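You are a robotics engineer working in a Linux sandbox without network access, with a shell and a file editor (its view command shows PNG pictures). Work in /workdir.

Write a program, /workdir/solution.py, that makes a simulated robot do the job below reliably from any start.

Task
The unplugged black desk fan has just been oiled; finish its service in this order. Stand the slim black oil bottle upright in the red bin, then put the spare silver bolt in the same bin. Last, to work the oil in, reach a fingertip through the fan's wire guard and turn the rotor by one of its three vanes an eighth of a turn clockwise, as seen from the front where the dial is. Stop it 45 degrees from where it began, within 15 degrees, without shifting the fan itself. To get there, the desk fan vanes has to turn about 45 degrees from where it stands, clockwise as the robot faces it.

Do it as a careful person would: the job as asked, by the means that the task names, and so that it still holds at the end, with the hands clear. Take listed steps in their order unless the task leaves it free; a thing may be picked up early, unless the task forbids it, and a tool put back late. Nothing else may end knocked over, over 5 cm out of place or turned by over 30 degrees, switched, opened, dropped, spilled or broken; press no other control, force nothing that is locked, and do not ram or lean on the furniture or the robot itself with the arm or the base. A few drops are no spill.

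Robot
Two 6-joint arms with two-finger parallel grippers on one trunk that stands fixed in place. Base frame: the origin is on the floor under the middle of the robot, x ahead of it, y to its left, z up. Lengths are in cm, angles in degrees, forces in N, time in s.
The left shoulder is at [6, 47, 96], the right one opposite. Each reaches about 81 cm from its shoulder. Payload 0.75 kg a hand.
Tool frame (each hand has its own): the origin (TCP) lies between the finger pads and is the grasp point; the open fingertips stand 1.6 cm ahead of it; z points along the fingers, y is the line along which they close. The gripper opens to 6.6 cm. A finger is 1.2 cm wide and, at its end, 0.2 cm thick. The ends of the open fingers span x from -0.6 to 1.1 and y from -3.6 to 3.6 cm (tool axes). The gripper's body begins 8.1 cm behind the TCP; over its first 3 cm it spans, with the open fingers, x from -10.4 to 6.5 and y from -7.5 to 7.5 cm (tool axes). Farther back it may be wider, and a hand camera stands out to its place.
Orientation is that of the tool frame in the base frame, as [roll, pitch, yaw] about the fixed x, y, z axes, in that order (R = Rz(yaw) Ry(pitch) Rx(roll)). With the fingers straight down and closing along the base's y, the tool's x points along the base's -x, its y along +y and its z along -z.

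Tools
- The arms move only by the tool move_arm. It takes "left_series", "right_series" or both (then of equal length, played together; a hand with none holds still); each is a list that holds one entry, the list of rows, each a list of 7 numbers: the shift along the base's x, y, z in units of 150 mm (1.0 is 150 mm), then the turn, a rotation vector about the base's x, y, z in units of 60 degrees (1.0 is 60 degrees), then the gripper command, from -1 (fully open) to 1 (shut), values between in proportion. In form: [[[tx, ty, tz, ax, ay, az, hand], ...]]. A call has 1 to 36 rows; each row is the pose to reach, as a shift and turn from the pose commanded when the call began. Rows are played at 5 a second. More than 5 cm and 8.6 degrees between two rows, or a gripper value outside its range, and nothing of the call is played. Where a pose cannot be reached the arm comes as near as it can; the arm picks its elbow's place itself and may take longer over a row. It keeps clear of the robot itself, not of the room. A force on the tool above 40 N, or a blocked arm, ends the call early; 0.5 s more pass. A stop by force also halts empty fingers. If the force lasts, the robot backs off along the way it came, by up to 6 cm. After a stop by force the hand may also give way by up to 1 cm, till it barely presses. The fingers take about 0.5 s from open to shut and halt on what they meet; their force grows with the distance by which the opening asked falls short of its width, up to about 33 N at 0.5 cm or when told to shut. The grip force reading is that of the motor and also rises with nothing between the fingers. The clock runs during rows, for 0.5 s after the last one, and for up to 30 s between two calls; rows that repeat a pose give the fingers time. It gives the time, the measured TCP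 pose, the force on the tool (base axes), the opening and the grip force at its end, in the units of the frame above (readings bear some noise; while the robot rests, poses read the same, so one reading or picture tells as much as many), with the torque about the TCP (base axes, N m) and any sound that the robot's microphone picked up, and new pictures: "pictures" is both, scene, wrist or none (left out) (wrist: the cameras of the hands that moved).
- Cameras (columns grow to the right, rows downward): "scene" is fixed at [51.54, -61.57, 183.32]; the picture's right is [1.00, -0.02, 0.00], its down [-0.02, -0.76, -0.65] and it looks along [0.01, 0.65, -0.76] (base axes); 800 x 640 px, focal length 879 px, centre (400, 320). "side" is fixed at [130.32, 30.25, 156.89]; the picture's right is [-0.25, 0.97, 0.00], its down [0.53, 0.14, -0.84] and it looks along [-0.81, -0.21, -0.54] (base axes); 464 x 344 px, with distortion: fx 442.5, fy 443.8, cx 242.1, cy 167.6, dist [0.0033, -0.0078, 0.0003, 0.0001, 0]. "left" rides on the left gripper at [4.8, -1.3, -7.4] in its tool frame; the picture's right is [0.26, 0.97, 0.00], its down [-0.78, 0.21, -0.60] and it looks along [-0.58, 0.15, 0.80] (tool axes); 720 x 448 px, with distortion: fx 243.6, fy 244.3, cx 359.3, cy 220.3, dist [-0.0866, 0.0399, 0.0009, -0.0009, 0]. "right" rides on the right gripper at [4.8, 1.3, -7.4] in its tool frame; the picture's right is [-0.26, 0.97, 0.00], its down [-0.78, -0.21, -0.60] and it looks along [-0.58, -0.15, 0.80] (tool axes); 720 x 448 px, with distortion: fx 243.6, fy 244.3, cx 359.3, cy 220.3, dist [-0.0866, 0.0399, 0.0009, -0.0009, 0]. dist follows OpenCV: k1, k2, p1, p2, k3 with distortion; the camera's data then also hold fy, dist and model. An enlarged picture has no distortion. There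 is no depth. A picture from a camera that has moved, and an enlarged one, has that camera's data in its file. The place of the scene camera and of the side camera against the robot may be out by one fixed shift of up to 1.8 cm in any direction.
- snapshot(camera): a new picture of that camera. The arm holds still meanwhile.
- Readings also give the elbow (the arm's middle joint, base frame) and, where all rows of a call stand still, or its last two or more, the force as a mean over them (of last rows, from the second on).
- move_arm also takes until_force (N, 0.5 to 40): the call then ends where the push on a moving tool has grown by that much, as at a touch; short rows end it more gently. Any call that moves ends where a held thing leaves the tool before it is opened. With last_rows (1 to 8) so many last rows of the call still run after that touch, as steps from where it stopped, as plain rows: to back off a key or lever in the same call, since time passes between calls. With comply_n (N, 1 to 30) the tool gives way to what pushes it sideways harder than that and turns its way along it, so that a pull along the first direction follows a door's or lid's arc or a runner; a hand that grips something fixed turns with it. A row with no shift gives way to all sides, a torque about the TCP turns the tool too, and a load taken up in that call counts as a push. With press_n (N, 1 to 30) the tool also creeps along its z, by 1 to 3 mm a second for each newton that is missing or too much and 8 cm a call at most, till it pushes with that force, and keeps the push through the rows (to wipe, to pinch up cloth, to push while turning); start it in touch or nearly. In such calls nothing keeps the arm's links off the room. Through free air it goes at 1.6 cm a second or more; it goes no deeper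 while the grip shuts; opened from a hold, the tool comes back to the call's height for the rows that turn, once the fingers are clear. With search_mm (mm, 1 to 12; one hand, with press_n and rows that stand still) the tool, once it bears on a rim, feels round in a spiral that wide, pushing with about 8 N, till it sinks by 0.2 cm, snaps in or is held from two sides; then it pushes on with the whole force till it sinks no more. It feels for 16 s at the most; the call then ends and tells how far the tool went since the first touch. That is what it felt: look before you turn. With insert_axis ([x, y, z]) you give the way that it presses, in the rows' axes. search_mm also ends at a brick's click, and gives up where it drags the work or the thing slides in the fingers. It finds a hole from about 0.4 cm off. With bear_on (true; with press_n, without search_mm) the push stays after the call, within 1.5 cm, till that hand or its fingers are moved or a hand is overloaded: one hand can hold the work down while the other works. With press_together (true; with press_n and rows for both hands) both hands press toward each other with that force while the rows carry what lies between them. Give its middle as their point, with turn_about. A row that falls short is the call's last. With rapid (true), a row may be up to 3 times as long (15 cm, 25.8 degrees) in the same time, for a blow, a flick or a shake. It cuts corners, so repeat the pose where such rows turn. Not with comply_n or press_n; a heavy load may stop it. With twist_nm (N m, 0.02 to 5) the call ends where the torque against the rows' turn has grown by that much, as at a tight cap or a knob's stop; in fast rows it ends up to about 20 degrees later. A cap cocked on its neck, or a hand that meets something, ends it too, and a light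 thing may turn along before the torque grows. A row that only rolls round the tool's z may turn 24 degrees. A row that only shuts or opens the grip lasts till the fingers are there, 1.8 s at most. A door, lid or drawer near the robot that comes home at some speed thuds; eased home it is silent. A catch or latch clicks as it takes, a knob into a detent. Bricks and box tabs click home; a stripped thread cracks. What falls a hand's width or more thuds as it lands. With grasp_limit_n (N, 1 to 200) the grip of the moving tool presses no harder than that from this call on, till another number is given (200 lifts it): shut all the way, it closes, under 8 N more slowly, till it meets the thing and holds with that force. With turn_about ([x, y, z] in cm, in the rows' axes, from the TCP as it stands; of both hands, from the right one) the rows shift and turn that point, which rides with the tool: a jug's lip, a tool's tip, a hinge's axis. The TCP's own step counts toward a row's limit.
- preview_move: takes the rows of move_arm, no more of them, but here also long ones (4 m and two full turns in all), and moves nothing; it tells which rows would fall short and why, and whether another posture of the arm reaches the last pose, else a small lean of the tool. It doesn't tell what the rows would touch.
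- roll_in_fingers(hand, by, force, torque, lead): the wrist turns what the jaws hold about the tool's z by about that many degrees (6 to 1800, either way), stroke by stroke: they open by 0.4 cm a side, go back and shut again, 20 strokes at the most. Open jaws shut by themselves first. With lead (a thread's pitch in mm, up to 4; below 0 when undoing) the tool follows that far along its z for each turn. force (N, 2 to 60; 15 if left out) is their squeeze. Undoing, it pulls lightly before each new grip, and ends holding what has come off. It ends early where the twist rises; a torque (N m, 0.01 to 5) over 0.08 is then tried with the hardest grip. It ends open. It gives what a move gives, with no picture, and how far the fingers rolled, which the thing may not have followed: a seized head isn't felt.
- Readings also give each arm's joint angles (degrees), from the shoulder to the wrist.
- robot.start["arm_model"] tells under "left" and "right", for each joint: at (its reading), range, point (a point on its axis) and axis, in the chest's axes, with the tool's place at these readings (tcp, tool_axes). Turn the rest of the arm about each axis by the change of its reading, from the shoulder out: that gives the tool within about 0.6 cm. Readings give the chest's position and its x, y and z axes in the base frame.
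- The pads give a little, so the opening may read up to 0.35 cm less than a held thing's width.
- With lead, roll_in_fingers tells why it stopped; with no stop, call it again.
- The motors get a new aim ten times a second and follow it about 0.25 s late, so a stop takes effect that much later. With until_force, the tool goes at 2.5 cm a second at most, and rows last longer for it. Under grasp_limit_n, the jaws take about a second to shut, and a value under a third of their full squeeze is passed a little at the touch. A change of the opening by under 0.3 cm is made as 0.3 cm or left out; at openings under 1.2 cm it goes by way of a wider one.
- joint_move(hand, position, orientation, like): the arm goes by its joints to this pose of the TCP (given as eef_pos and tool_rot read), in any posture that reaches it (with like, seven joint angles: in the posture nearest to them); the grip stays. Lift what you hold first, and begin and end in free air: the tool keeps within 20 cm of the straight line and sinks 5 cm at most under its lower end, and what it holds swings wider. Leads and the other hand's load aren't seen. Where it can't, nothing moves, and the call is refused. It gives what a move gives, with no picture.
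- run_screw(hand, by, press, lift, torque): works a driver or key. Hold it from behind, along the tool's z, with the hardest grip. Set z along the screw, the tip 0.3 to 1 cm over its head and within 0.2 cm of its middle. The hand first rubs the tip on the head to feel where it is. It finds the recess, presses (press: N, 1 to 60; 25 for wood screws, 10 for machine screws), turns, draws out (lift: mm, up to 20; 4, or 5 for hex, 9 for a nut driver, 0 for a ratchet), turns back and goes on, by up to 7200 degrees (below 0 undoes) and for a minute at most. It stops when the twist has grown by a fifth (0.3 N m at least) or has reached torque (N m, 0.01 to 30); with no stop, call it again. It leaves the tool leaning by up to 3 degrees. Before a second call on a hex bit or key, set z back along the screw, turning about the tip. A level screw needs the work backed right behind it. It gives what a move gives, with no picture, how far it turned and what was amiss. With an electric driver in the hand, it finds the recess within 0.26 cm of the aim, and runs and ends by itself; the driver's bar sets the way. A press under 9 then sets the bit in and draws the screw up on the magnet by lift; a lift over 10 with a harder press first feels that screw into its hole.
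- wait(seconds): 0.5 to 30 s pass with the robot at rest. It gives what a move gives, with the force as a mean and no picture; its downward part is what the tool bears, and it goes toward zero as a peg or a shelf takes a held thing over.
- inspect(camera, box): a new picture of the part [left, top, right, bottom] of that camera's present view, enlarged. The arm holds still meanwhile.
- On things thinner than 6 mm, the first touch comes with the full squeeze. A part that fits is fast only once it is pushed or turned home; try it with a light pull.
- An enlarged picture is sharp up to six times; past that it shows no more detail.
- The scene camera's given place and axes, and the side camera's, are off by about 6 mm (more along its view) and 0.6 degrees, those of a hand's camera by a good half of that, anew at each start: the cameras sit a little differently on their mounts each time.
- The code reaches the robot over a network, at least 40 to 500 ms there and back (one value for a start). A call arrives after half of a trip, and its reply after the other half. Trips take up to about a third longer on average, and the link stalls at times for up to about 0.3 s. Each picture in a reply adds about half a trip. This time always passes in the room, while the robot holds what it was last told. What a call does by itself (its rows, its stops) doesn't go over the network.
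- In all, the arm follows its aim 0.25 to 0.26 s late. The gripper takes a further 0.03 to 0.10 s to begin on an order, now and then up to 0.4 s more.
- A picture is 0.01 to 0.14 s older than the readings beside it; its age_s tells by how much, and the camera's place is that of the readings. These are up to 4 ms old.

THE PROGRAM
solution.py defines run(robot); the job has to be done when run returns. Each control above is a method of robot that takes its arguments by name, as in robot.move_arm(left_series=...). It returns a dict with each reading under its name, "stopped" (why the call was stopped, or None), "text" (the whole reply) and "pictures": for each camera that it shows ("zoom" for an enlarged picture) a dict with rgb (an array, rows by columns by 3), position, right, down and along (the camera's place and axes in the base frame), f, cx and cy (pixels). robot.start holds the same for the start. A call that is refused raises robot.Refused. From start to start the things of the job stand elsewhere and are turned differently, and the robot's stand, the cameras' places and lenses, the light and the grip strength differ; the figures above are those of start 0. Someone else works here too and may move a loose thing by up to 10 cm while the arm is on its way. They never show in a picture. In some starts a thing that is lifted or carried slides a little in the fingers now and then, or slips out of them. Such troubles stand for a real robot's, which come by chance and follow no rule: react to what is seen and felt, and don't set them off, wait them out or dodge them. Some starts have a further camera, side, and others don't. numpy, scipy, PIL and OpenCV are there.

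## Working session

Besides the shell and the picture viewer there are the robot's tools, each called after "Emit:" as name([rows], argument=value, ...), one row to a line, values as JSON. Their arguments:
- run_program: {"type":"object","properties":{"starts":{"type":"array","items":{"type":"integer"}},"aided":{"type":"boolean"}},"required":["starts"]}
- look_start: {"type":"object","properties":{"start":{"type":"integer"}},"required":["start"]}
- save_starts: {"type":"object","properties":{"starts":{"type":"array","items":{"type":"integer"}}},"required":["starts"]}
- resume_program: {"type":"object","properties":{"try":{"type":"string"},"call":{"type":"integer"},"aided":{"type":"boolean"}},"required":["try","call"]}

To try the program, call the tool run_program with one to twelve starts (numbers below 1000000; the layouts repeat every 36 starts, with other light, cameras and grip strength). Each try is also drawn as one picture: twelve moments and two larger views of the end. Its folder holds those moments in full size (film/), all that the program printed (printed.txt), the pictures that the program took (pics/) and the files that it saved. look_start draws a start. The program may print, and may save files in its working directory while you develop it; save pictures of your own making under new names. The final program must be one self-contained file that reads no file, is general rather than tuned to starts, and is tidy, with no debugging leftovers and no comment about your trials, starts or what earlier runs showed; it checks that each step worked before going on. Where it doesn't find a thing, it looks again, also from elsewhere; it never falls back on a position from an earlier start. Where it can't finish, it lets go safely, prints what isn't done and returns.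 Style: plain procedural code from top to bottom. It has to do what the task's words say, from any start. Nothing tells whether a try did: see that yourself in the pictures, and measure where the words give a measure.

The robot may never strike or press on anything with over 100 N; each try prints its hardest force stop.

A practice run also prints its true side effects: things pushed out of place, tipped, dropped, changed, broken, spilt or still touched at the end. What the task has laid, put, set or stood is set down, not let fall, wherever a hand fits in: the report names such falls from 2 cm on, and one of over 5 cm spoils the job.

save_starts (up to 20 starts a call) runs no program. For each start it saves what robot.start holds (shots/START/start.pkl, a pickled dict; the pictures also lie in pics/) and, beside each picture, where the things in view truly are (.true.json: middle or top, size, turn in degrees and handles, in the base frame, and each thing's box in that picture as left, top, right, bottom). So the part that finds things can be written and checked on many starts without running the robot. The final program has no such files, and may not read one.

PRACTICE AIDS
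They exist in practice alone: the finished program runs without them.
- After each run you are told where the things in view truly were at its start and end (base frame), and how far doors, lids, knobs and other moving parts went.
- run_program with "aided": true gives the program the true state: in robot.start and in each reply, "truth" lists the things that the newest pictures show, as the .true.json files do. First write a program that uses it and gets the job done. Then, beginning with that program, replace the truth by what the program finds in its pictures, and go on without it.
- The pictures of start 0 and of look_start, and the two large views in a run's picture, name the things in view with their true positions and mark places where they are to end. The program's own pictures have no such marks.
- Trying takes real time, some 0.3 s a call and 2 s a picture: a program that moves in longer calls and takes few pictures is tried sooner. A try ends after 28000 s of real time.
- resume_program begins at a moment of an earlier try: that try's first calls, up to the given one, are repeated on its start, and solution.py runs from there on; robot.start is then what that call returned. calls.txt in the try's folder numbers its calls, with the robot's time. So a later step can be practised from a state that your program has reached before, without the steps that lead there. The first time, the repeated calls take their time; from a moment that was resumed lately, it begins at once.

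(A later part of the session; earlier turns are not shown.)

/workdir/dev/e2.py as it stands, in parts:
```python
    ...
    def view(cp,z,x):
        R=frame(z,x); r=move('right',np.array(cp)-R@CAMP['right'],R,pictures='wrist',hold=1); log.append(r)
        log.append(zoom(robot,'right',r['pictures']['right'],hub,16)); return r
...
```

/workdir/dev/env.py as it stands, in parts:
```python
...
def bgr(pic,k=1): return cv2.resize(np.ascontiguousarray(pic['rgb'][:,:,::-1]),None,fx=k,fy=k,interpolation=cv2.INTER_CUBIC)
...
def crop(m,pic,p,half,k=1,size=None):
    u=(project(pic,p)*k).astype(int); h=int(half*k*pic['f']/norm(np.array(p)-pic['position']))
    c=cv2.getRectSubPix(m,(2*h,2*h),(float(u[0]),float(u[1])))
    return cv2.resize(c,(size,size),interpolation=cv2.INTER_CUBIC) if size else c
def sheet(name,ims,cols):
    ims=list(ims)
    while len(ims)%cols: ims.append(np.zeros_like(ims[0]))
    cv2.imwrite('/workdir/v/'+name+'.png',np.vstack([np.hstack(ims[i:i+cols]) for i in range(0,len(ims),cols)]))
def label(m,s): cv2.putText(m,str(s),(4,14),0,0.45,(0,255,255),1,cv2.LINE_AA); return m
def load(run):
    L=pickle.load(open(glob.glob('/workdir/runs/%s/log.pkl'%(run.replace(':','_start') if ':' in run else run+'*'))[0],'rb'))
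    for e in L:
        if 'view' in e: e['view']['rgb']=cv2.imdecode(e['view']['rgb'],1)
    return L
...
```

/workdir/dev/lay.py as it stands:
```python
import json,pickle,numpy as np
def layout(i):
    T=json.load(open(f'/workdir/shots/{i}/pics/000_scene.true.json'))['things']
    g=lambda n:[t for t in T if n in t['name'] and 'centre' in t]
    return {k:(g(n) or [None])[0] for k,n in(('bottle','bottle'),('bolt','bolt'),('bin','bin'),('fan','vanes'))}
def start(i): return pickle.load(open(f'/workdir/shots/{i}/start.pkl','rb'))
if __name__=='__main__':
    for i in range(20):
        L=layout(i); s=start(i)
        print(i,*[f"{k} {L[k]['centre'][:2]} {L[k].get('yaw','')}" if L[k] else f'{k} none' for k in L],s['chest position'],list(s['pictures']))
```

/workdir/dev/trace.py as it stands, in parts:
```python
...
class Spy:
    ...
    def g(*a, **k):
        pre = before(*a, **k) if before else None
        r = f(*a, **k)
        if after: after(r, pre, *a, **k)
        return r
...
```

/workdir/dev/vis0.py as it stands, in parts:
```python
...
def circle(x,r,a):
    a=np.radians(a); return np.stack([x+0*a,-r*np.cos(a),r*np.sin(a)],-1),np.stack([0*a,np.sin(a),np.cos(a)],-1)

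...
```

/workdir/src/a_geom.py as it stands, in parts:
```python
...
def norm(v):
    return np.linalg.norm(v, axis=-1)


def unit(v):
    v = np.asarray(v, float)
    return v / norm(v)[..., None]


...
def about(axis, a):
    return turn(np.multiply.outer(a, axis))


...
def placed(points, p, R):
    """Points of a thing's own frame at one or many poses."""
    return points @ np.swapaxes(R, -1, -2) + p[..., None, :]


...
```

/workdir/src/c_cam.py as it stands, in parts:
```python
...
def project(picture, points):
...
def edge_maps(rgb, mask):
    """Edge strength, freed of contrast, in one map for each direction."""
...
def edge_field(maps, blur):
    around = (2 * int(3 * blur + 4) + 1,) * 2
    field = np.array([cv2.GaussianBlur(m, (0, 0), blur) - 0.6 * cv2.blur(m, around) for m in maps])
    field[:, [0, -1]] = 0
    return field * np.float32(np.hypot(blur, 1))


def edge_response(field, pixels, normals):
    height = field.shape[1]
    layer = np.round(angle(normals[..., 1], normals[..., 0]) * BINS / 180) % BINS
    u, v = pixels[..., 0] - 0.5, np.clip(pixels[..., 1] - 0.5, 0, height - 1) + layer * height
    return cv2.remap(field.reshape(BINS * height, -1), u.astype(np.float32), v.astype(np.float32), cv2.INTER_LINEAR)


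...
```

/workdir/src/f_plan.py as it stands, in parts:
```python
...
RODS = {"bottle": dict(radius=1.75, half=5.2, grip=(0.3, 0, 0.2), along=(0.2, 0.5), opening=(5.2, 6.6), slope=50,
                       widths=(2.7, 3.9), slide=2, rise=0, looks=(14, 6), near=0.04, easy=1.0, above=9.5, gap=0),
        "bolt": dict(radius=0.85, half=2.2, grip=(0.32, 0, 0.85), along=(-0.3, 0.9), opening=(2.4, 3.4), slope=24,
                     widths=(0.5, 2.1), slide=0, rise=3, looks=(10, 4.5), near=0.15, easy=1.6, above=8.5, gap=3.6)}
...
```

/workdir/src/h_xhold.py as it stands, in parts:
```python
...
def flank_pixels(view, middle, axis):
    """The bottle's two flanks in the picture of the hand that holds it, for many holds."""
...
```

Emit:
run_program(starts=[35,8,1,14,6,16], aided=true)

```text
start 35: the program ran to its end; ended at 418 s after 130 calls; force stops 0; side effects: sealed contact oil bottle tipped; sealed contact oil bottle was dropped, not set down; sealed contact oil bottle was let fall 5 cm into its place; picture: runs/037_start35/film.png
truly, at the start (base frame, cm): sealed contact oil bottle middle [52.0, -4.7, 91.5], turned 174.0 degrees; rework bin top [63.6, 17.7, 85.3], turned -74.0 degrees; bolt middle [58.2, -25.4, 85.9], turned -121.0 degrees; rework bin middle [63.6, 17.7, 88.0], turned -74.0 degrees; desk fan vanes middle [69.3, -15.0, 111.5], turned to -0.0 degrees (shut 0.0, open 180.0)
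truly, at the end (base frame, cm): sealed contact oil bottle middle [63.8, 17.8, 87.0], turned -101.0 degrees; rework bin top [63.4, 18.0, 85.3], turned -76.0 degrees; bolt middle [58.2, -25.4, 85.9], turned -121.0 degrees; rework bin middle [63.4, 18.0, 88.0], turned -76.0 degrees; desk fan vanes middle [69.3, -15.0, 111.5], turned to -0.0 degrees (shut 0.0, open 180.0); desk fan speed dial middle [66.5, -15.0, 89.7], turned to 0.0 degrees (shut 0.0, open 120.0); desk fan middle [73.5, -15.0, 104.9], turned -90.0 degrees
truly, parts that move: desk fan vanes turns from 0 (shut) to 180 (open) degrees: -0 at the start, -0 to -0 on the way, -0 at the end; desk fan speed dial turns from 0 (shut) to 120 (open) degrees: 0 at the start, 0 to 0 on the way, 0 at the end; insulation tester power switch turns from -7 (shut) to 7 (open) degrees: -7 at the start, -7 to -7 on the way, -7 at the end; programming jig power switch turns from -7 (shut) to 7 (open) degrees: -7 at the start, -7 to -7 on the way, -7 at the end; programming jig flash key slides from 0 (shut) to 3 (open) mm: -0 at the start, -0 to -0 on the way, -0 at the end; programming jig test key slides from 0 (shut) to 3 (open) mm: -0 at the start, -0 to -0 on the way, -0 at the end
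Not done: the bottle into the bin, the bolt into the bin, the rotor's turn; neither arm has room to bring the bottle to the bin.
wall 1073 cpu 203 pics 34

start 8: the program ran to its end; ended at 483 s after 171 calls; force stops 0; side effects: none; picture: runs/037_start8/film.png
truly, at the start (base frame, cm): sealed contact oil bottle middle [50.7, -4.8, 91.5], turned -174.0 degrees; rework bin top [60.5, 5.1, 85.3], turned -175.0 degrees; bolt middle [50.7, -24.0, 85.9], turned 52.0 degrees; rework bin middle [60.5, 5.1, 88.0], turned -175.0 degrees; desk fan vanes middle [69.3, -20.0, 111.5], turned to -0.0 degrees (shut 0.0, open 180.0)
truly, at the end (base frame, cm): sealed contact oil bottle middle [60.1, -0.9, 91.8], turned -115.0 degrees; rework bin top [60.5, 5.0, 85.3], turned -175.0 degrees; bolt middle [50.7, -24.0, 85.9], turned 52.0 degrees; rework bin middle [60.5, 5.0, 88.0], turned -175.0 degrees; desk fan vanes middle [69.3, -20.0, 111.5], turned to -0.0 degrees (shut 0.0, open 180.0); desk fan speed dial middle [66.5, -20.0, 89.7], turned to 0.0 degrees (shut 0.0, open 120.0); desk fan middle [73.5, -20.0, 104.9], turned -90.0 degrees
truly, parts that move: desk fan vanes turns from 0 (shut) to 180 (open) degrees: -0 at the start, -0 to -0 on the way, -0 at the end; desk fan speed dial turns from 0 (shut) to 120 (open) degrees: 0 at the start, 0 to 0 on the way, 0 at the end; insulation tester power switch turns from -7 (shut) to 7 (open) degrees: -7 at the start, -7 to -7 on the way, -7 at the end; programming jig power switch turns from -7 (shut) to 7 (open) degrees: -7 at the start, -7 to -7 on the way, -7 at the end; programming jig flash key slides from 0 (shut) to 3 (open) mm: -0 at the start, -0 to -0 on the way, -0 at the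 end; programming jig test key slides from 0 (shut) to 3 (open) mm: -0 at the start, -0 to -0 on the way, -0 at the end
Traceback (most recent call last):
  File "solution.py", line 1492, in run
    try: _run(Spy(robot))
         ~~~~^^^^^^^^^^^^
  File "solution.py", line 1406, in run
    fill_bin(robot, arms, shifts, world)
    ~~~~~~~~^^^^^^^^^^^^^^^^^^^^^^^^^^^^
  File "solution.py", line 1258, in fill_bin
    plan = choose_plan(arms, world, name, tried)
  File "solution.py", line 1530, in choose_plan
    if name == 'bolt': raise SystemError('bottle done')
                       ^^^^^^^^^^^^^^^^^^^^^^^^^^^^^^^^
SystemError: bottle done

wall 1243 cpu 260 pics 46

start 1: the program ran to its end; ended at 336 s after 125 calls; force stops 1, the hardest at 40 N; side effects: none; picture: runs/037_start1/film.png
truly, at the start (base frame, cm): sealed contact oil bottle middle [50.1, -9.5, 91.5], turned 113.0 degrees; rework bin top [55.3, 12.7, 85.3], turned 121.0 degrees; bolt middle [52.4, -19.7, 85.9], turned 49.0 degrees; rework bin middle [55.3, 12.7, 88.0], turned 121.0 degrees; desk fan vanes middle [69.3, -20.0, 111.5], turned to -0.0 degrees (shut 0.0, open 180.0)
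truly, at the end (base frame, cm): sealed contact oil bottle middle [61.0, 13.2, 91.8], turned 134.0 degrees; rework bin top [55.3, 12.7, 85.3], turned 121.0 degrees; bolt middle [52.4, -19.7, 85.9], turned 49.0 degrees; rework bin middle [55.3, 12.7, 88.0], turned 121.0 degrees; desk fan vanes middle [69.3, -20.0, 111.5], turned to -0.0 degrees (shut 0.0, open 180.0); desk fan speed dial middle [66.5, -20.0, 89.7], turned to 0.0 degrees (shut 0.0, open 120.0); desk fan middle [73.5, -20.0, 104.9], turned -90.0 degrees
truly, parts that move: desk fan vanes turns from 0 (shut) to 180 (open) degrees: -0 at the start, -0 to -0 on the way, -0 at the end; desk fan speed dial turns from 0 (shut) to 120 (open) degrees: 0 at the start, 0 to 0 on the way, 0 at the end; insulation tester power switch turns from -7 (shut) to 7 (open) degrees: -7 at the start, -7 to -7 on the way, -7 at the end; programming jig power switch turns from -7 (shut) to 7 (open) degrees: -7 at the start, -7 to -7 on the way, -7 at the end; programming jig flash key slides from 0 (shut) to 3 (open) mm: -0 at the start, -0 to -0 on the way, -0 at the end; programming jig test key slides from 0 (shut) to 3 (open) mm: -0 at the start, -0 to -0 on the way, -0 at the end
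Traceback (most recent call last):
  File "solution.py", line 1492, in run
    try: _run(Spy(robot))
         ~~~~^^^^^^^^^^^^
  File "solution.py", line 1406, in run
    fill_bin(robot, arms, shifts, world)
    ~~~~~~~~^^^^^^^^^^^^^^^^^^^^^^^^^^^^
  File "solution.py", line 1258, in fill_bin
    plan = choose_plan(arms, world, name, tried)
  File "solution.py", line 1530, in choose_plan
    if name == 'bolt': raise SystemError('bottle done')
                       ^^^^^^^^^^^^^^^^^^^^^^^^^^^^^^^^
SystemError: bottle done

wall 907 cpu 134 pics 31

start 14: the program ran to its end; ended at 281 s after 91 calls; force stops 0; side effects: none; picture: runs/037_start14/film.png
truly, at the start (base frame, cm): sealed contact oil bottle middle [51.1, -1.6, 91.5], turned 160.0 degrees; rework bin top [66.0, 9.0, 85.3], turned -87.0 degrees; bolt middle [52.8, -14.4, 85.9], turned 82.0 degrees; rework bin middle [66.0, 9.0, 88.0], turned -87.0 degrees; desk fan vanes middle [69.3, -20.0, 111.5], turned to -0.0 degrees (shut 0.0, open 180.0)
truly, at the end (base frame, cm): sealed contact oil bottle middle [68.8, 11.8, 91.8], turned -150.0 degrees; rework bin top [66.0, 9.0, 85.3], turned -87.0 degrees; bolt middle [52.8, -14.4, 85.9], turned 82.0 degrees; rework bin middle [66.0, 9.0, 88.0], turned -87.0 degrees; desk fan vanes middle [69.3, -20.0, 111.5], turned to -0.0 degrees (shut 0.0, open 180.0); desk fan speed dial middle [66.5, -20.0, 89.7], turned to 0.0 degrees (shut 0.0, open 120.0); desk fan middle [73.5, -20.0, 104.9], turned -90.0 degrees
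truly, parts that move: desk fan vanes turns from 0 (shut) to 180 (open) degrees: -0 at the start, -0 to -0 on the way, -0 at the end; desk fan speed dial turns from 0 (shut) to 120 (open) degrees: 0 at the start, 0 to 0 on the way, 0 at the end; programming jig power switch turns from -7 (shut) to 7 (open) degrees: -7 at the start, -7 to -7 on the way, -7 at the end; programming jig flash key slides from 0 (shut) to 3 (open) mm: -0 at the start, -0 to -0 on the way, -0 at the end; programming jig clamp turns from 0 (shut) to 80 (open) degrees: -0 at the start, -0 to -0 on the way, -0 at the end
Traceback (most recent call last):
  File "solution.py", line 1492, in run
    try: _run(Spy(robot))
         ~~~~^^^^^^^^^^^^
  File "solution.py", line 1406, in run
    fill_bin(robot, arms, shifts, world)
    ~~~~~~~~^^^^^^^^^^^^^^^^^^^^^^^^^^^^
  File "solution.py", line 1258, in fill_bin
    plan = choose_plan(arms, world, name, tried)
  File "solution.py", line 1530, in choose_plan
    if name == 'bolt': raise SystemError('bottle done')
                       ^^^^^^^^^^^^^^^^^^^^^^^^^^^^^^^^
SystemError: bottle done

wall 770 cpu 122 pics 27

start 6: the program ran to its end; ended at 413 s after 166 calls; force stops 0; side effects: none; picture: runs/037_start6/film.png
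truly, at the start (base frame, cm): sealed contact oil bottle middle [58.5, -15.5, 91.5], turned 109.0 degrees; rework bin top [59.6, 15.6, 85.3], turned 149.0 degrees; bolt middle [56.7, -20.5, 85.9], turned -168.0 degrees; rework bin middle [59.6, 15.6, 88.0], turned 149.0 degrees; desk fan vanes middle [69.3, -20.0, 111.5], turned to -0.0 degrees (shut 0.0, open 180.0)
truly, at the end (base frame, cm): sealed contact oil bottle middle [54.9, 12.5, 91.8], turned 178.0 degrees; rework bin top [59.6, 15.6, 85.3], turned 149.0 degrees; bolt middle [56.7, -20.5, 85.9], turned -168.0 degrees; rework bin middle [59.6, 15.6, 88.0], turned 149.0 degrees; desk fan vanes middle [69.3, -20.0, 111.5], turned to -0.0 degrees (shut 0.0, open 180.0); desk fan speed dial middle [66.5, -20.0, 89.7], turned to 0.0 degrees (shut 0.0, open 120.0); desk fan middle [73.5, -20.0, 104.9], turned -90.0 degrees
truly, parts that move: desk fan vanes turns from 0 (shut) to 180 (open) degrees: -0 at the start, -0 to -0 on the way, -0 at the end; desk fan speed dial turns from 0 (shut) to 120 (open) degrees: 0 at the start, 0 to 0 on the way, 0 at the end; insulation tester power switch turns from -7 (shut) to 7 (open) degrees: -7 at the start, -7 to -7 on the way, -7 at the end; programming jig power switch turns from -7 (shut) to 7 (open) degrees: -7 at the start, -7 to -7 on the way, -7 at the end; programming jig flash key slides from 0 (shut) to 3 (open) mm: -0 at the start, -0 to -0 on the way, -0 at the end; programming jig test key slides from 0 (shut) to 3 (open) mm: -0 at the start, -0 to -0 on the way, -0 at the end; programming jig clamp turns from 0 (shut) to 80 (open) degrees: -0 at the start, -0 to -0 on the way, -0 at the end
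Traceback (most recent call last):
  File "solution.py", line 1492, in run
    try: _run(Spy(robot))
         ~~~~^^^^^^^^^^^^
  File "solution.py", line 1406, in run
    fill_bin(robot, arms, shifts, world)
    ~~~~~~~~^^^^^^^^^^^^^^^^^^^^^^^^^^^^
  File "solution.py", line 1258, in fill_bin
    plan = choose_plan(arms, world, name, tried)
  File "solution.py", line 1530, in choose_plan
    if name == 'bolt': raise SystemError('bottle done')
                       ^^^^^^^^^^^^^^^^^^^^^^^^^^^^^^^^
SystemError: bottle done

wall 1091 cpu 187 pics 41

start 16: the program ran to its end; ended at 265 s after 87 calls; force stops 1, the hardest at 40 N; side effects: none; picture: runs/037_start16/film.png
truly, at the start (base frame, cm): sealed contact oil bottle middle [50.8, -6.1, 91.5], turned 0.0 degrees; rework bin top [65.1, 16.6, 85.3], turned -29.0 degrees; bolt middle [56.6, -27.2, 85.9], turned -70.0 degrees; rework bin middle [65.1, 16.6, 88.0], turned -29.0 degrees; desk fan vanes middle [69.3, -20.0, 111.5], turned to -0.0 degrees (shut 0.0, open 180.0)
truly, at the end (base frame, cm): sealed contact oil bottle middle [64.9, 11.6, 91.8], turned -4.0 degrees; rework bin top [65.1, 16.6, 85.3], turned -29.0 degrees; bolt middle [56.6, -27.2, 85.9], turned -70.0 degrees; rework bin middle [65.1, 16.6, 88.0], turned -29.0 degrees; desk fan vanes middle [69.3, -20.0, 111.5], turned to -0.0 degrees (shut 0.0, open 180.0); desk fan speed dial middle [66.5, -20.0, 89.7], turned to 0.0 degrees (shut 0.0, open 120.0); desk fan middle [73.5, -20.0, 104.9], turned -90.0 degrees
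truly, parts that move: desk fan vanes turns from 0 (shut) to 180 (open) degrees: -0 at the start, -0 to -0 on the way, -0 at the end; desk fan speed dial turns from 0 (shut) to 120 (open) degrees: 0 at the start, 0 to 0 on the way, 0 at the end; insulation tester power switch turns from -7 (shut) to 7 (open) degrees: -7 at the start, -7 to -7 on the way, -7 at the end; programming jig power switch turns from -7 (shut) to 7 (open) degrees: -7 at the start, -7 to -7 on the way, -7 at the end; programming jig flash key slides from 0 (shut) to 3 (open) mm: -0 at the start, -0 to -0 on the way, -0 at the end; programming jig test key slides from 0 (shut) to 3 (open) mm: -0 at the start, -0 to -0 on the way, -0 at the end
Traceback (most recent call last):
  File "solution.py", line 1492, in run
    try: _run(Spy(robot))
         ~~~~^^^^^^^^^^^^
  File "solution.py", line 1406, in run
    fill_bin(robot, arms, shifts, world)
    ~~~~~~~~^^^^^^^^^^^^^^^^^^^^^^^^^^^^
  File "solution.py", line 1258, in fill_bin
    plan = choose_plan(arms, world, name, tried)
  File "solution.py", line 1530, in choose_plan
    if name == 'bolt': raise SystemError('bottle done')
                       ^^^^^^^^^^^^^^^^^^^^^^^^^^^^^^^^
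SystemError: bottle done

wall 746 cpu 129 pics 27
```

```bash
cd /workdir; for s in 35 8 1 14 6 16; do echo "== $s"; grep -E "hold |INDUCE|PICK|PUT|touch|STOP|SOUND|watch|plan bottle" runs/037_start$s/trace.txt | cut -c1-190; done
```

```text
== 35
[29 153s]  plan bottle left direct 0.85 grip [ 0.5 55.8 19.9  8. ] rest [69.3 17.5 91.5] gap 0.0 fall 0.0 slope 59
[37 200s]  hold first w 3.15 ax -149 turn 0.2 along 0.2->0.5 d 0.4 tilt 0 true 0 [52.6 -5.1 91.2] d[ 0.5 -0.4 -0.3]
[37 200s] INDUCE turn 14 slide 1.8
[42 210s]  hold later w 3.27 ax -149 turn 34.9 along 0.5->3.9 d 3.7 tilt 20 true 3 [53.1 -6.2 92.4] d[ 1.3 -1.2 -1.9]
[44 214s]  hold later w 3.27 ax -114 turn 2.8 along 3.9->4.0 d 0.2 tilt 22 true 4 [52.8 -6.2 94.9] d[ 1.2 -1.  -2. ]
[44 214s] PICK bottle left   (array([2.4, 0. , 3.6]), 'ax -114') w 3.27
[44 214s]  plan bottle left direct 3.82 grip [  0.2  32.7 -17.3  -8.2] rest [58.4 18.8 91.5] gap 0.0 fall 0.0 slope 24
[48 229s]  hold later w 3.20 ax -114 turn -0.4 along 3.9->4.0 d 0.4 tilt 1 true 21 [ 57.7  19.1 101.1] d[ 0.5 -0.6 -2.2]
[51 231s]  watch [ 58.1  18.9 101.1] d[ 0.9 -0.8 -2.3] tilt 21 w 3.2
[70 253s]  touch 3.32 off [ 0.6 -0.2  3.4] tips z 97.62 [-3.6, 1.2, -3.0] w 3.2
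[71 256s]  plan bottle left direct 3.77 grip [ -0.1  48.2 -12.4 -82.5] rest [58.4 18.8 91.5] gap 0.0 fall 0.0 slope 24
[75 270s]  hold later w 3.20 ax -114 turn -5.1 along 3.9->4.0 d 0.6 tilt 5 true 23 [ 58.1  19.1 101.3] d[ 0.5 -0.5 -2.2]
[75 270s]  plan bottle left direct 3.40 grip [   0.7   -2.9  -15.4 -180. ] rest [59.1 18.5 91.5] gap 0.0 fall 0.0 slope 29
[79 286s]  hold later w 3.20 ax -119 turn 0.9 along 4.0->3.8 d 0.2 tilt 1 true 18 [ 58.9  18.6 101.5] d[ 0.6 -0.6 -1.9]
[82 287s]  watch [ 59.5  18.3 101.4] d[ 1.2 -0.9 -2. ] tilt 18 w 3.2
[115 324s]  touch None off [ 0.6 -0.1 -1.8] tips z 92.51 [-13.2, 7.8, -4.5] w 3.2
[118 331s] PUT bottle [59.8 18.3 90. ] w 5.2
[130 418s]  plan bottle left direct 0.89 grip [ -0.3  44.1  20.9 -20.7] rest [68.  17.9 91.5] gap 0.0 fall 0.0 slope 49
[130 418s]  plan bottle left direct 0.95 grip [-0.3 48.9 16.   3.1] rest [68.5 17.8 91.5] gap 0.0 fall 0.0 slope 51
== 8
[29 148s]  plan bottle left direct 1.29 grip [ 0.7 52.9 22.  17.8] rest [59.5 -1.  91.5] gap 0.0 fall 0.0 slope 57
[29 148s]  plan bottle right direct 1.14 grip [  0.7  45.4 -31.6   2.4] rest [59.5 -1.  91.5] gap 0.0 fall 0.0 slope 55
[29 148s]  plan bottle right relay 0.80 grip [ -0.3  36.9 -20.1  93.8] rest [51.8 -2.1 91.5] gap 0.0 fall 0.0 slope 42
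[29 148s]  plan bottle left direct 1.28 grip [  0.7  48.8  32.3 126. ] rest [63.3  3.  91.5] gap 0.0 fall 0.0 slope 59
[37 193s]  hold first w 3.25 ax -146 turn 0.9 along 0.6->1.1 d 0.6 tilt 1 true 0 [51.2 -5.2 91. ] d[ 0.4 -0.4 -0.5]
[37 193s] INDUCE turn 14 slide 1.8
[42 202s]  hold later w 3.25 ax -145 turn 19.2 along 1.1->4.0 d 3.1 tilt 5 true 5 [51.7 -5.  92.5] d[ 0.5 -0.4 -0.2]
[44 205s]  hold later w 3.25 ax -126 turn 0.0 along 4.0->4.1 d 0.1 tilt 4 true 4 [51.6 -4.9 95. ] d[ 0.5 -0.5 -0.3]
[44 205s] PICK bottle right   (array([2.8, 0. , 3.4]), 'ax -126') w 3.25
[44 205s]  plan bottle right direct 138.05 grip [   0.5   67.7   -6.  -180. ] rest [57.5 -2.3 91.5] gap 0.0 fall 0.0 slope 36
[44 205s]  plan bottle right direct 138.05 grip [   0.5   67.7   -6.  -180. ] rest [57.5 -2.3 91.5] gap 0.0 fall 0.0 slope 36
[44 205s]  plan bottle right direct 138.05 grip [   0.5   67.7   -6.  -180. ] rest [57.5 -2.3 91.5] gap 0.0 fall 0.0 slope 36
[44 205s]  plan bottle right direct 138.05 grip [   0.5   67.7   -6.  -180. ] rest [57.5 -2.3 91.5] gap 0.0 fall 0.0 slope 36
[44 205s]  plan bottle right direct 138.05 grip [   0.5   67.7   -6.  -180. ] rest [57.5 -2.3 91.5] gap 0.0 fall 0.0 slope 36
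[44 205s]  plan bottle right direct 138.05 grip [   0.5   67.7   -6.  -180. ] rest [57.5 -2.3 91.5] gap 0.0 fall 0.0 slope 36
[44 205s]  plan bottle right relay 0.18 grip [   0.7   79.2  -42.6 -180. ] rest [ 55.  -15.   91.5] gap 0.0 fall 0.0 slope 36
[48 242s]  hold later w 3.01 ax -126 turn 1.8 along 4.0->4.3 d 0.3 tilt 3 true 3 [ 55.1 -15.1  95.5] d[ 0.4 -0.5 -0.4]
[64 256s]  touch -0.11 off [ 0.3  0.1 -0.1] tips z 93.90 [-2.7, -1.0, -3.5] w 2.97
[67 261s] PUT bottle [ 55.4 -14.9  91.4] w 5.18
[73 272s]  plan bottle right direct 1.07 grip [ 0.6 43.7 33.7 -3.9] rest [59.1 -0.5 91.5] gap 0.0 fall 0.0 slope 55
[73 272s]  plan bottle right relay 0.78 grip [ -0.3  34.3 -24.7  98.9] rest [51.8 -2.  91.5] gap 0.0 fall 0.0 slope 42
[73 272s]  plan bottle left direct 1.21 grip [  0.7  46.2  30.8 -37.5] rest [59.3  1.2 91.5] gap 0.0 fall 0.0 slope 56
[81 317s]  hold first w 3.33 ax -132 turn 0.5 along -0.4->-0.1 d 0.3 tilt 1 true 0 [ 55.2 -15.   91.2] d[ 0.4 -0.5 -0.3]
[81 317s] INDUCE turn 19 slide 2.6
[86 326s]  hold later w 3.36 ax -131 turn 18.9 along -0.1->2.8 d 2.9 tilt 0 true 1 [ 55.2 -14.9  93.4] d[ 0.4 -0.5 -0.5]
[88 329s]  hold later w 3.36 ax -113 turn -0.1 along 2.8->3.0 d 0.1 tilt 1 true 1 [ 55.1 -14.8  96. ] d[ 0.4 -0.4 -0.6]
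[88 329s] PICK bottle right >  (array([1.3, 0. , 2.9]), 'ax -113') w 3.36
[88 329s]  plan bottle right relay 1.13 grip [   0.1   51.    40.5 -144.6] rest [ 52.  -11.6  91.5] gap 0.0 fall 0.0 slope 23
[92 344s]  hold later w 3.36 ax -113 turn -0.7 along 2.8->2.8 d 0.1 tilt 1 true 1 [ 52.  -11.5  95.6] d[ 0.5 -0.3 -0.5]
[108 357s]  touch -0.51 off [ 0.2  0.2 -0.5] tips z 92.32 [3.4, 2.9, 0.0] w 3.36
[111 362s] PUT bottle [ 52.2 -11.4  91. ] w 5.14
[117 373s]  plan bottle left direct 1.60 grip [ 0.7 69.1 18.7 39.1] rest [61.1 -0.6 91.5] gap 0.0 fall 0.0 slope 72
[117 373s]  plan bottle right direct 1.08 grip [  0.5  41.4  34.1 -60.5] rest [59.  -0.6 91.5] gap 0.0 fall 0.0 slope 54
[117 373s]  plan bottle right relay 0.78 grip [ -0.3  33.8 -25.4  44.5] rest [51.8 -2.  91.5] gap 0.0 fall 0.0 slope 42
[117 373s]  plan bottle left direct 1.26 grip [  0.7  48.8  32.  140. ] rest [63.4  3.1 91.5] gap 0.0 fall 0.0 slope 58
[125 420s]  hold first w 3.04 ax -162 turn -0.9 along 0.6->0.2 d 0.5 tilt 1 true 0 [ 52.  -11.6  91.9] d[ 0.2 -0.4  0.4]
[127 422s]  hold later w 3.04 ax -163 turn -0.1 along 0.2->0.3 d 0.1 tilt 1 true 0 [ 52.1 -11.6  94.2] d[ 0.2 -0.4  0.3]
[127 422s] PICK bottle left   (array([ 0.6,  0. , -0.1]), 'ax -163') w 3.04
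[127 422s]  plan bottle left direct 1.19 grip [ -0.1 -12.7  17.4  71.8] rest [60.1 -1.2 91.5] gap 0.0 fall 0.0 slope 73
[131 438s]  hold later w 3.04 ax -163 turn -1.6 along 0.2->0.2 d 0.1 tilt 1 true 2 [ 60.1  -1.5 101.7] d[ 0.4 -0.4  0.4]
[134 440s]  watch [ 60.   -1.5 101.7] d[ 0.3 -0.4  0.4] tilt 2 w 3.04
[162 466s]  touch 0.52 off [ 0.  -0.   0.5] tips z 91.54 [4.1, -3.1, -2.9] w 3.04
[165 471s] PUT bottle [60.2 -1.2 92.3] w 5.25
== 1
[29 156s]  plan bottle left direct 1.18 grip [  0.7  63.5  21.7 -21.6] rest [61.4 12.5 91.5] gap 0.0 fall 0.0 slope 67
[29 156s]  plan bottle right direct 1.36 grip [  0.7  42.9 -38.   81.5] rest [52.5  7.  91.5] gap 0.0 fall 0.0 slope 57
[29 156s]  plan bottle right relay 0.58 grip [ -0.3  33.7 -29.3  31.8] rest [53.8 -2.8 91.5] gap 0.0 fall 0.0 slope 45
[29 156s]  plan bottle left direct 1.14 grip [  0.7  50.6  17.6 -72.2] rest [61.6 12.4 91.5] gap 0.0 fall 0.0 slope 54
[37 204s]  hold first w 3.16 ax -157 turn -0.8 along 0.4->0.1 d 0.4 tilt 1 true 0 [ 50.2 -10.2  91.8] d[ 0.1 -0.6  0.3]
[37 204s] INDUCE turn 13 slide 1.2
[42 213s]  hold later w 3.26 ax -158 turn 22.1 along 0.1->2.7 d 2.7 tilt 7 true 10 [ 50.2 -10.5  92.7] d[-0.  -0.4  0.7]
[44 216s]  hold later w 3.26 ax -136 turn 0.7 along 2.7->2.8 d 0.1 tilt 7 true 9 [ 49.9 -10.6  94.8] d[-0.1 -0.4  0.6]
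[44 216s] PICK bottle left   (array([2.6, 0. , 1.7]), 'ax -136') w 3.26
[44 216s]  plan bottle left direct 0.56 grip [  0.4  62.2 -18.  -22.6] rest [60.8 12.6 91.5] gap 0.0 fall 0.0 slope 46
[45 224s] STOP stopped in row 3 (left hand): the force on the tool passed its limit at 40 N (the readings are from after the stop); the commanded pose is now the measured one time_s: 224.1 l
[49 234s]  hold later w 3.26 ax -136 turn 2.9 along 2.7->3.2 d 0.5 tilt 3 true 3 [ 60.5  12.8 100.8] d[ 0.  -0.5  0.3]
[52 236s]  watch [ 60.6  12.8 101.3] d[ 0.1 -0.5  0.7] tilt 3 w 3.26
[79 266s]  touch 0.83 off [ 0.6 -0.1  1.2] tips z 94.35 [-12.9, 10.4, -4.6] w 3.26
[80 270s]  plan bottle left direct 0.54 grip [   0.3   70.   -39.8 -135.3] rest [60.7 12.6 91.5] gap 0.0 fall 0.0 slope 46
[84 284s]  hold later w 3.26 ax -136 turn -0.4 along 3.5->3.4 d 0.2 tilt 0 true 1 [ 60.6  12.6 101.6] d[ 0.1 -0.6  0.1]
[87 285s]  watch [ 60.8  12.6 102.3] d[ 0.2 -0.6  0.7] tilt 1 w 3.26
[116 317s]  touch -0.04 off [ 0.5 -0.1 -0. ] tips z 93.91 [-10.5, 8.5, -4.9] w 3.23
[119 323s] PUT bottle [61.4 12.5 91.8] w 5.24
== 14
[31 156s]  plan bottle left direct 1.13 grip [  0.7  54.4 -31.5  23.1] rest [69.9 11.6 91.5] gap 0.0 fall 0.0 slope 63
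[31 156s]  plan bottle right direct 2.99 grip [  0.3  60.3 -34.6  49.5] rest [60.6  5.3 91.5] gap 0.0 fall 0.0 slope 70
[31 156s]  plan bottle right relay 0.55 grip [ -0.3  41.  -23.8 -13.2] rest [53.6 -1.8 91.5] gap 0.0 fall 0.0 slope 47
[31 156s]  plan bottle left direct 1.32 grip [  0.7  54.3 -27.1  61.3] rest [69.8 11.6 91.5] gap 0.0 fall 0.0 slope 61
[39 203s]  hold first w 3.27 ax -153 turn -0.3 along 0.6->0.5 d 0.3 tilt 0 true 0 [50.8 -1.9 91.6] d[-0.4 -0.2  0.1]
[39 203s] INDUCE turn 15 slide 2.0
[44 212s]  hold later w 3.29 ax -153 turn 13.2 along 0.5->2.6 d 2.1 tilt 2 true 1 [50.7 -1.9 93.6] d[-0.3 -0.2  0. ]
[46 216s]  hold later w 3.29 ax -140 turn 0.6 along 2.6->2.7 d 0.0 tilt 2 true 2 [50.7 -1.9 95.6] d[-0.3 -0.2  0. ]
[46 216s] PICK bottle left   (array([2.1, 0. , 2.2]), 'ax -140') w 3.29
[46 216s]  plan bottle left direct 1.68 grip [  0.4 -12.9   0.4 -18.2] rest [67.7 12.2 91.5] gap 0.0 fall 0.0 slope 50
[50 230s]  hold later w 3.29 ax -140 turn 0.8 along 2.6->3.0 d 0.4 tilt 1 true 3 [ 67.9  12.4 101.5] d[-0.1 -0.1 -0.2]
[53 232s]  watch [ 67.9  12.4 101.8] d[-0.1 -0.1  0.1] tilt 3 w 3.29
[82 262s]  touch 0.05 off [ 0.8 -0.5  0.1] tips z 93.18 [-26.8, 13.9, 0.3] w 3.29
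[85 269s] PUT bottle [68.5 11.7 91.9] w 5.19
== 6
[29 150s]  plan bottle right direct 2.01 grip [  0.5  68.8 -31.4 -21. ] rest [54.4 12.6 91.5] gap 0.0 fall 0.0 slope 76
[29 150s]  plan bottle right relay 0.66 grip [ -0.3  41.3 -28.3  58.6] rest [54.  -0.6 91.5] gap 0.0 fall 0.0 slope 50
[29 150s]  plan bottle left direct 1.10 grip [  0.6  48.7  21.7 -25.1] rest [54.8 12.7 91.5] gap 0.0 fall 0.0 slope 53
[37 195s]  hold first w 3.19 ax -140 turn -0.8 along -0.4->-0.4 d 0.2 tilt 1 true 0 [ 58.7 -15.5  91.5] d[0.2 0.1 0. ]
[37 195s] INDUCE turn 15 slide 2.0
[42 205s]  hold later w 3.26 ax -141 turn 14.7 along -0.4->1.9 d 2.4 tilt 1 true 1 [ 58.9 -15.5  93.7] d[ 0.2 -0.  -0.4]
[44 207s]  hold later w 3.26 ax -126 turn -1.2 along 1.9->2.0 d 0.2 tilt 3 true 1 [ 59.  -15.5  96.2] d[ 0.3 -0.1 -0.4]
[44 207s] PICK bottle right >  (array([1.7, 0. , 1.6]), 'ax -126') w 3.26
[44 207s]  plan bottle right relay 0.63 grip [ -0.2  52.5 -35.9 -46.7] rest [53.1 -6.3 91.5] gap 0.0 fall 0.0 slope 36
[48 223s]  hold later w 3.26 ax -126 turn 0.9 along 1.9->2.1 d 0.2 tilt 1 true 1 [53.1 -6.2 95.6] d[ 0.1  0.1 -0.4]
[64 237s]  touch -0.32 off [ 0.2  0.3 -0.3] tips z 91.67 [-0.3, -0.1, -2.5] w 3.28
[67 242s] PUT bottle [53.4 -5.9 91.2] w 5.17
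[73 254s]  plan bottle left direct 1.33 grip [ 0.6 59.1 24.9 13. ] rest [54.6 12.7 91.5] gap 0.0 fall 0.0 slope 64
[73 254s]  plan bottle right direct 1.89 grip [   0.5   68.6   30.3 -107.4] rest [54.3 12.6 91.5] gap 0.0 fall 0.0 slope 75
[73 254s]  plan bottle right relay 0.52 grip [ -0.3  42.  -26.2 108.9] rest [54.  -0.6 91.5] gap 0.0 fall 0.0 slope 49
[73 254s]  plan bottle left direct 1.09 grip [ 0.7 50.8 26.7  5.4] rest [59.5  9.6 91.5] gap 0.0 fall 0.0 slope 57
[81 300s]  hold first w 3.13 ax -154 turn -0.4 along 0.5->0.1 d 0.3 tilt 0 true 0 [53.6 -6.3 91.8] d[ 0.3 -0.2  0.3]
[81 300s] INDUCE turn -17 slide 1.4
[86 309s]  hold later w 3.06 ax -155 turn -18.2 along 0.1->1.0 d 0.8 tilt 3 true 1 [53.7 -6.  94.4] d[ 0.3 -0.2  0.5]
[88 312s]  hold later w 3.06 ax -173 turn -0.2 along 1.0->1.0 d 0.0 tilt 3 true 1 [53.7 -6.  96.7] d[ 0.2 -0.2  0.5]
[88 312s] PICK bottle left   (array([1.2, 0. , 0.4]), 'ax -173') w 3.06
[88 312s]  plan bottle left direct 0.95 grip [ -0.2  53.8   4.  -46.4] rest [54.7 12.7 91.5] gap 0.0 fall 0.0 slope 83
[92 325s]  hold later w 3.06 ax -173 turn 1.5 along 1.0->1.3 d 0.4 tilt 2 true 2 [ 54.6  12.7 101.1] d[ 0.1 -0.   0.2]
[95 326s]  watch [ 54.7  12.7 101.4] d[ 0.2 -0.   0.5] tilt 2 w 3.06
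[122 352s]  touch 0.61 off [0.  0.1 0.6] tips z 92.68 [1.6, 0.9, -3.2] w 3.06
[123 355s]  plan bottle left direct 0.91 grip [  0.   23.9 -15.3  32.2] rest [54.7 12.7 91.5] gap 0.0 fall 0.0 slope 83
[127 368s]  hold later w 3.06 ax -173 turn 1.4 along 1.6->1.3 d 0.2 tilt 2 true 2 [ 54.7  13.  101.3] d[ 0.2 -0.   0.2]
[130 370s]  watch [ 54.7  13.  101.7] d[ 0.2 -0.   0.7] tilt 2 w 3.06
[157 395s]  touch 0.0 off [0.1 0.  0. ] tips z 92.69 [-2.1, 2.1, 0.3] w 3.06
[160 400s] PUT bottle [54.8 12.7 91.8] w 5.16
== 16
[29 150s]  plan bottle left direct 1.13 grip [  0.7  54.5  25.4 -29.7] rest [65.3 11.5 91.5] gap 0.0 fall 0.0 slope 60
[29 150s]  plan bottle right relay 0.52 grip [ -0.3  41.6  29.5 -59. ] rest [54.   0.1 91.5] gap 0.0 fall 0.0 slope 51
[29 150s]  plan bottle left direct 1.07 grip [  0.7  50.   26.5 -28.5] rest [65.3 11.3 91.5] gap 0.0 fall 0.0 slope 57
[37 195s]  hold first w 3.10 ax -150 turn -0.2 along 0.5->0.4 d 0.2 tilt 0 true 0 [51.1 -5.5 91.6] d[0.2 0.5 0.1]
[37 195s] INDUCE turn 18 slide 1.2
[42 204s]  hold later w 3.27 ax -150 turn 16.9 along 0.4->1.9 d 1.6 tilt 2 true 1 [51.  -5.8 94. ] d[ 0.2  0.4 -0.1]
[44 207s]  hold later w 3.27 ax -133 turn -0.3 along 1.9->2.0 d 0.1 tilt 3 true 2 [50.9 -5.7 96.3] d[ 0.4  0.3 -0.1]
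[44 207s] PICK bottle left   (array([1.6, 0. , 1.6]), 'ax -133') w 3.27
[44 207s]  plan bottle left direct 0.90 grip [  0.4  43.8   0.8 132.4] rest [64.1 12.2 91.5] gap 0.0 fall 0.0 slope 43
[45 214s] STOP stopped in row 3 (left hand): the force on the tool passed its limit at 40 N (the readings are from after the stop); the commanded pose is now the measured one time_s: 214.4 l
[49 224s]  hold later w 3.27 ax -133 turn -0.1 along 1.9->1.8 d 0.1 tilt 1 true 1 [ 63.8  12.1 100.4] d[ 0.   0.6 -0. ]
[52 225s]  watch [ 63.9  12.1 100.3] d[ 0.1  0.5 -0.2] tilt 1 w 3.27
[78 249s]  touch -0.16 off [ 0.6 -0.1  0.4] tips z 92.70 [-14.1, 8.4, -4.1] w 3.27
[81 254s] PUT bottle [64.7 12.1 92.2] w 5.17
```

```bash
cd /workdir/dev && cat > h8.py <<'EOF'
from env import *
S=[]
for s in (35,8,1,14,6,16):
    for e in load('037:%d'%s):
        if e['tag']=='hold': e['s']=s; S.append({k:e[k] for k in('s','view','hold','fit','first','w','truth','arms','hand','call')})
pickle.dump(S,open('/tmp/laden2.pkl','wb')); ims=[]
for e in S:
    if e['s']==35 or e['first']:
        m=bgr(e['view']); g=e['fit']
        for u in flank_pixels(e['view'],g[0][None],g[1][None]).reshape(-1,2): cv2.circle(m,tuple(int(v) for v in u),2,(0,255,255),-1)
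        ims.append(label(cv2.resize(m[:400,160:560],(320,320)),'%d %d %s'%(e['s'],e['call'],e['first'])))
sheet('h2',ims,5)
EOF
python3 h8.py
```

```text
(no output)
```

View /workdir/v/h2.png

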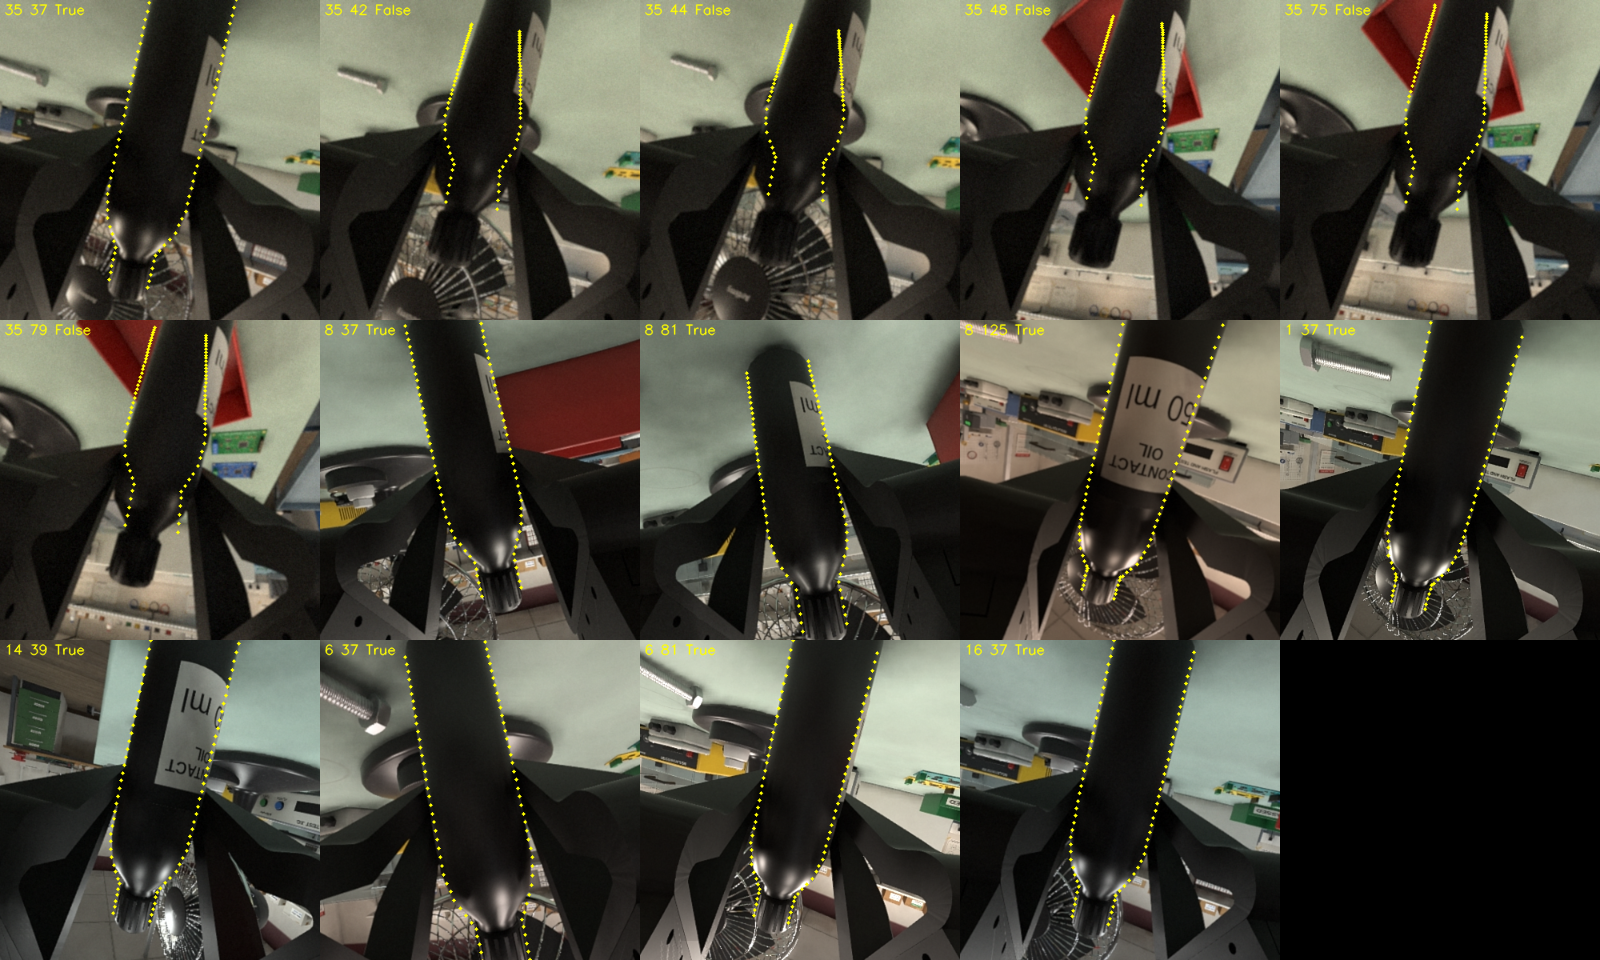

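```bash
cd /workdir/dev && cat > h9.py <<'EOF'
from env import *
import env
from scipy.optimize import minimize
S=[e for e in pickle.load(open('/tmp/laden2.pkl','rb')) if e['s']!=35 or e['first']]
F=[]
for e in S:
    maps=edge_maps(e['view']['rgb'],e['view']['free']); F.append((e,edge_field(maps,1.5)))
def sil(view,middle,axis,prof):
    h=np.linspace(-6.5,6.5,80); r=np.interp(h,*prof.T)
    height = ((view["position"] - middle) * axis).sum(-1, keepdims=True)
    toward = view["position"] - middle - height * axis
    front = np.clip((r + np.gradient(r, h) * (height - h)) / norm(toward)[:, None], -1, 1)
    frame = np.stack([unit(toward), unit(np.cross(axis, toward)), axis], -1)
    flanks = [np.stack([r * front, side * r * np.sqrt(1 - front ** 2), h + 0 * height], -1) for side in (-1, 1)]
    return project(view, placed(np.array(flanks), middle, frame))
rng=np.random.default_rng(0)
X0=rng.uniform(-1,1,(1500,5))*[2.5,.6,.25,.15,.02]
def score(prof):
    tot=[]
    for e,f in F[::2]:
        m,a=e['fit']; ax=about(Y,X0[:,0])@a; g=np.array(RODS['bottle']['grip'])
        mid=g+about(Y,X0[:,0])@(m-g)-X0[:,[1]]*ax+X0[:,[2]]*np.cross(Y,ax)+X0[:,[3]]*Y
        px=sil(e['view'],mid,ax+X0[:,[4]]*Y,prof); n=unit(np.gradient(px,axis=2)+1e-9)[...,::-1]*[-1,1]
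        tot.append(sum(edge_response(f,*k) for k in zip(px,n)).mean(1).max())
    return np.mean(tot)
def P(v): return np.array([(-6.5,1.75),(v[0],1.75),(v[1],v[2]),(v[3],v[4]),(v[5],v[6]),(6.5,v[6])])
v=np.array([2.5,3.5,1.55,4.15,1.24,4.8,.93]); best=score(P(v)); print(best,flush=True)
for it in range(2):
    for k,d in ((6,.06),(5,.2),(4,.1),(2,.08),(0,.3)):
        for sgn in (1,-1):
            while True:
                w=v.copy(); w[k]+=sgn*d/(it+1); s=score(P(w))
                if s<=best: break
                v,best=w,s
    print(v,best,flush=True)
EOF
timeout 550 python3 h9.py
```

```text
2.005636
[2.5  3.5  1.63 4.15 1.24 4.6  0.93] 2.0298367
[2.8  3.5  1.59 4.15 1.24 4.6  0.9 ] 2.0360878
```

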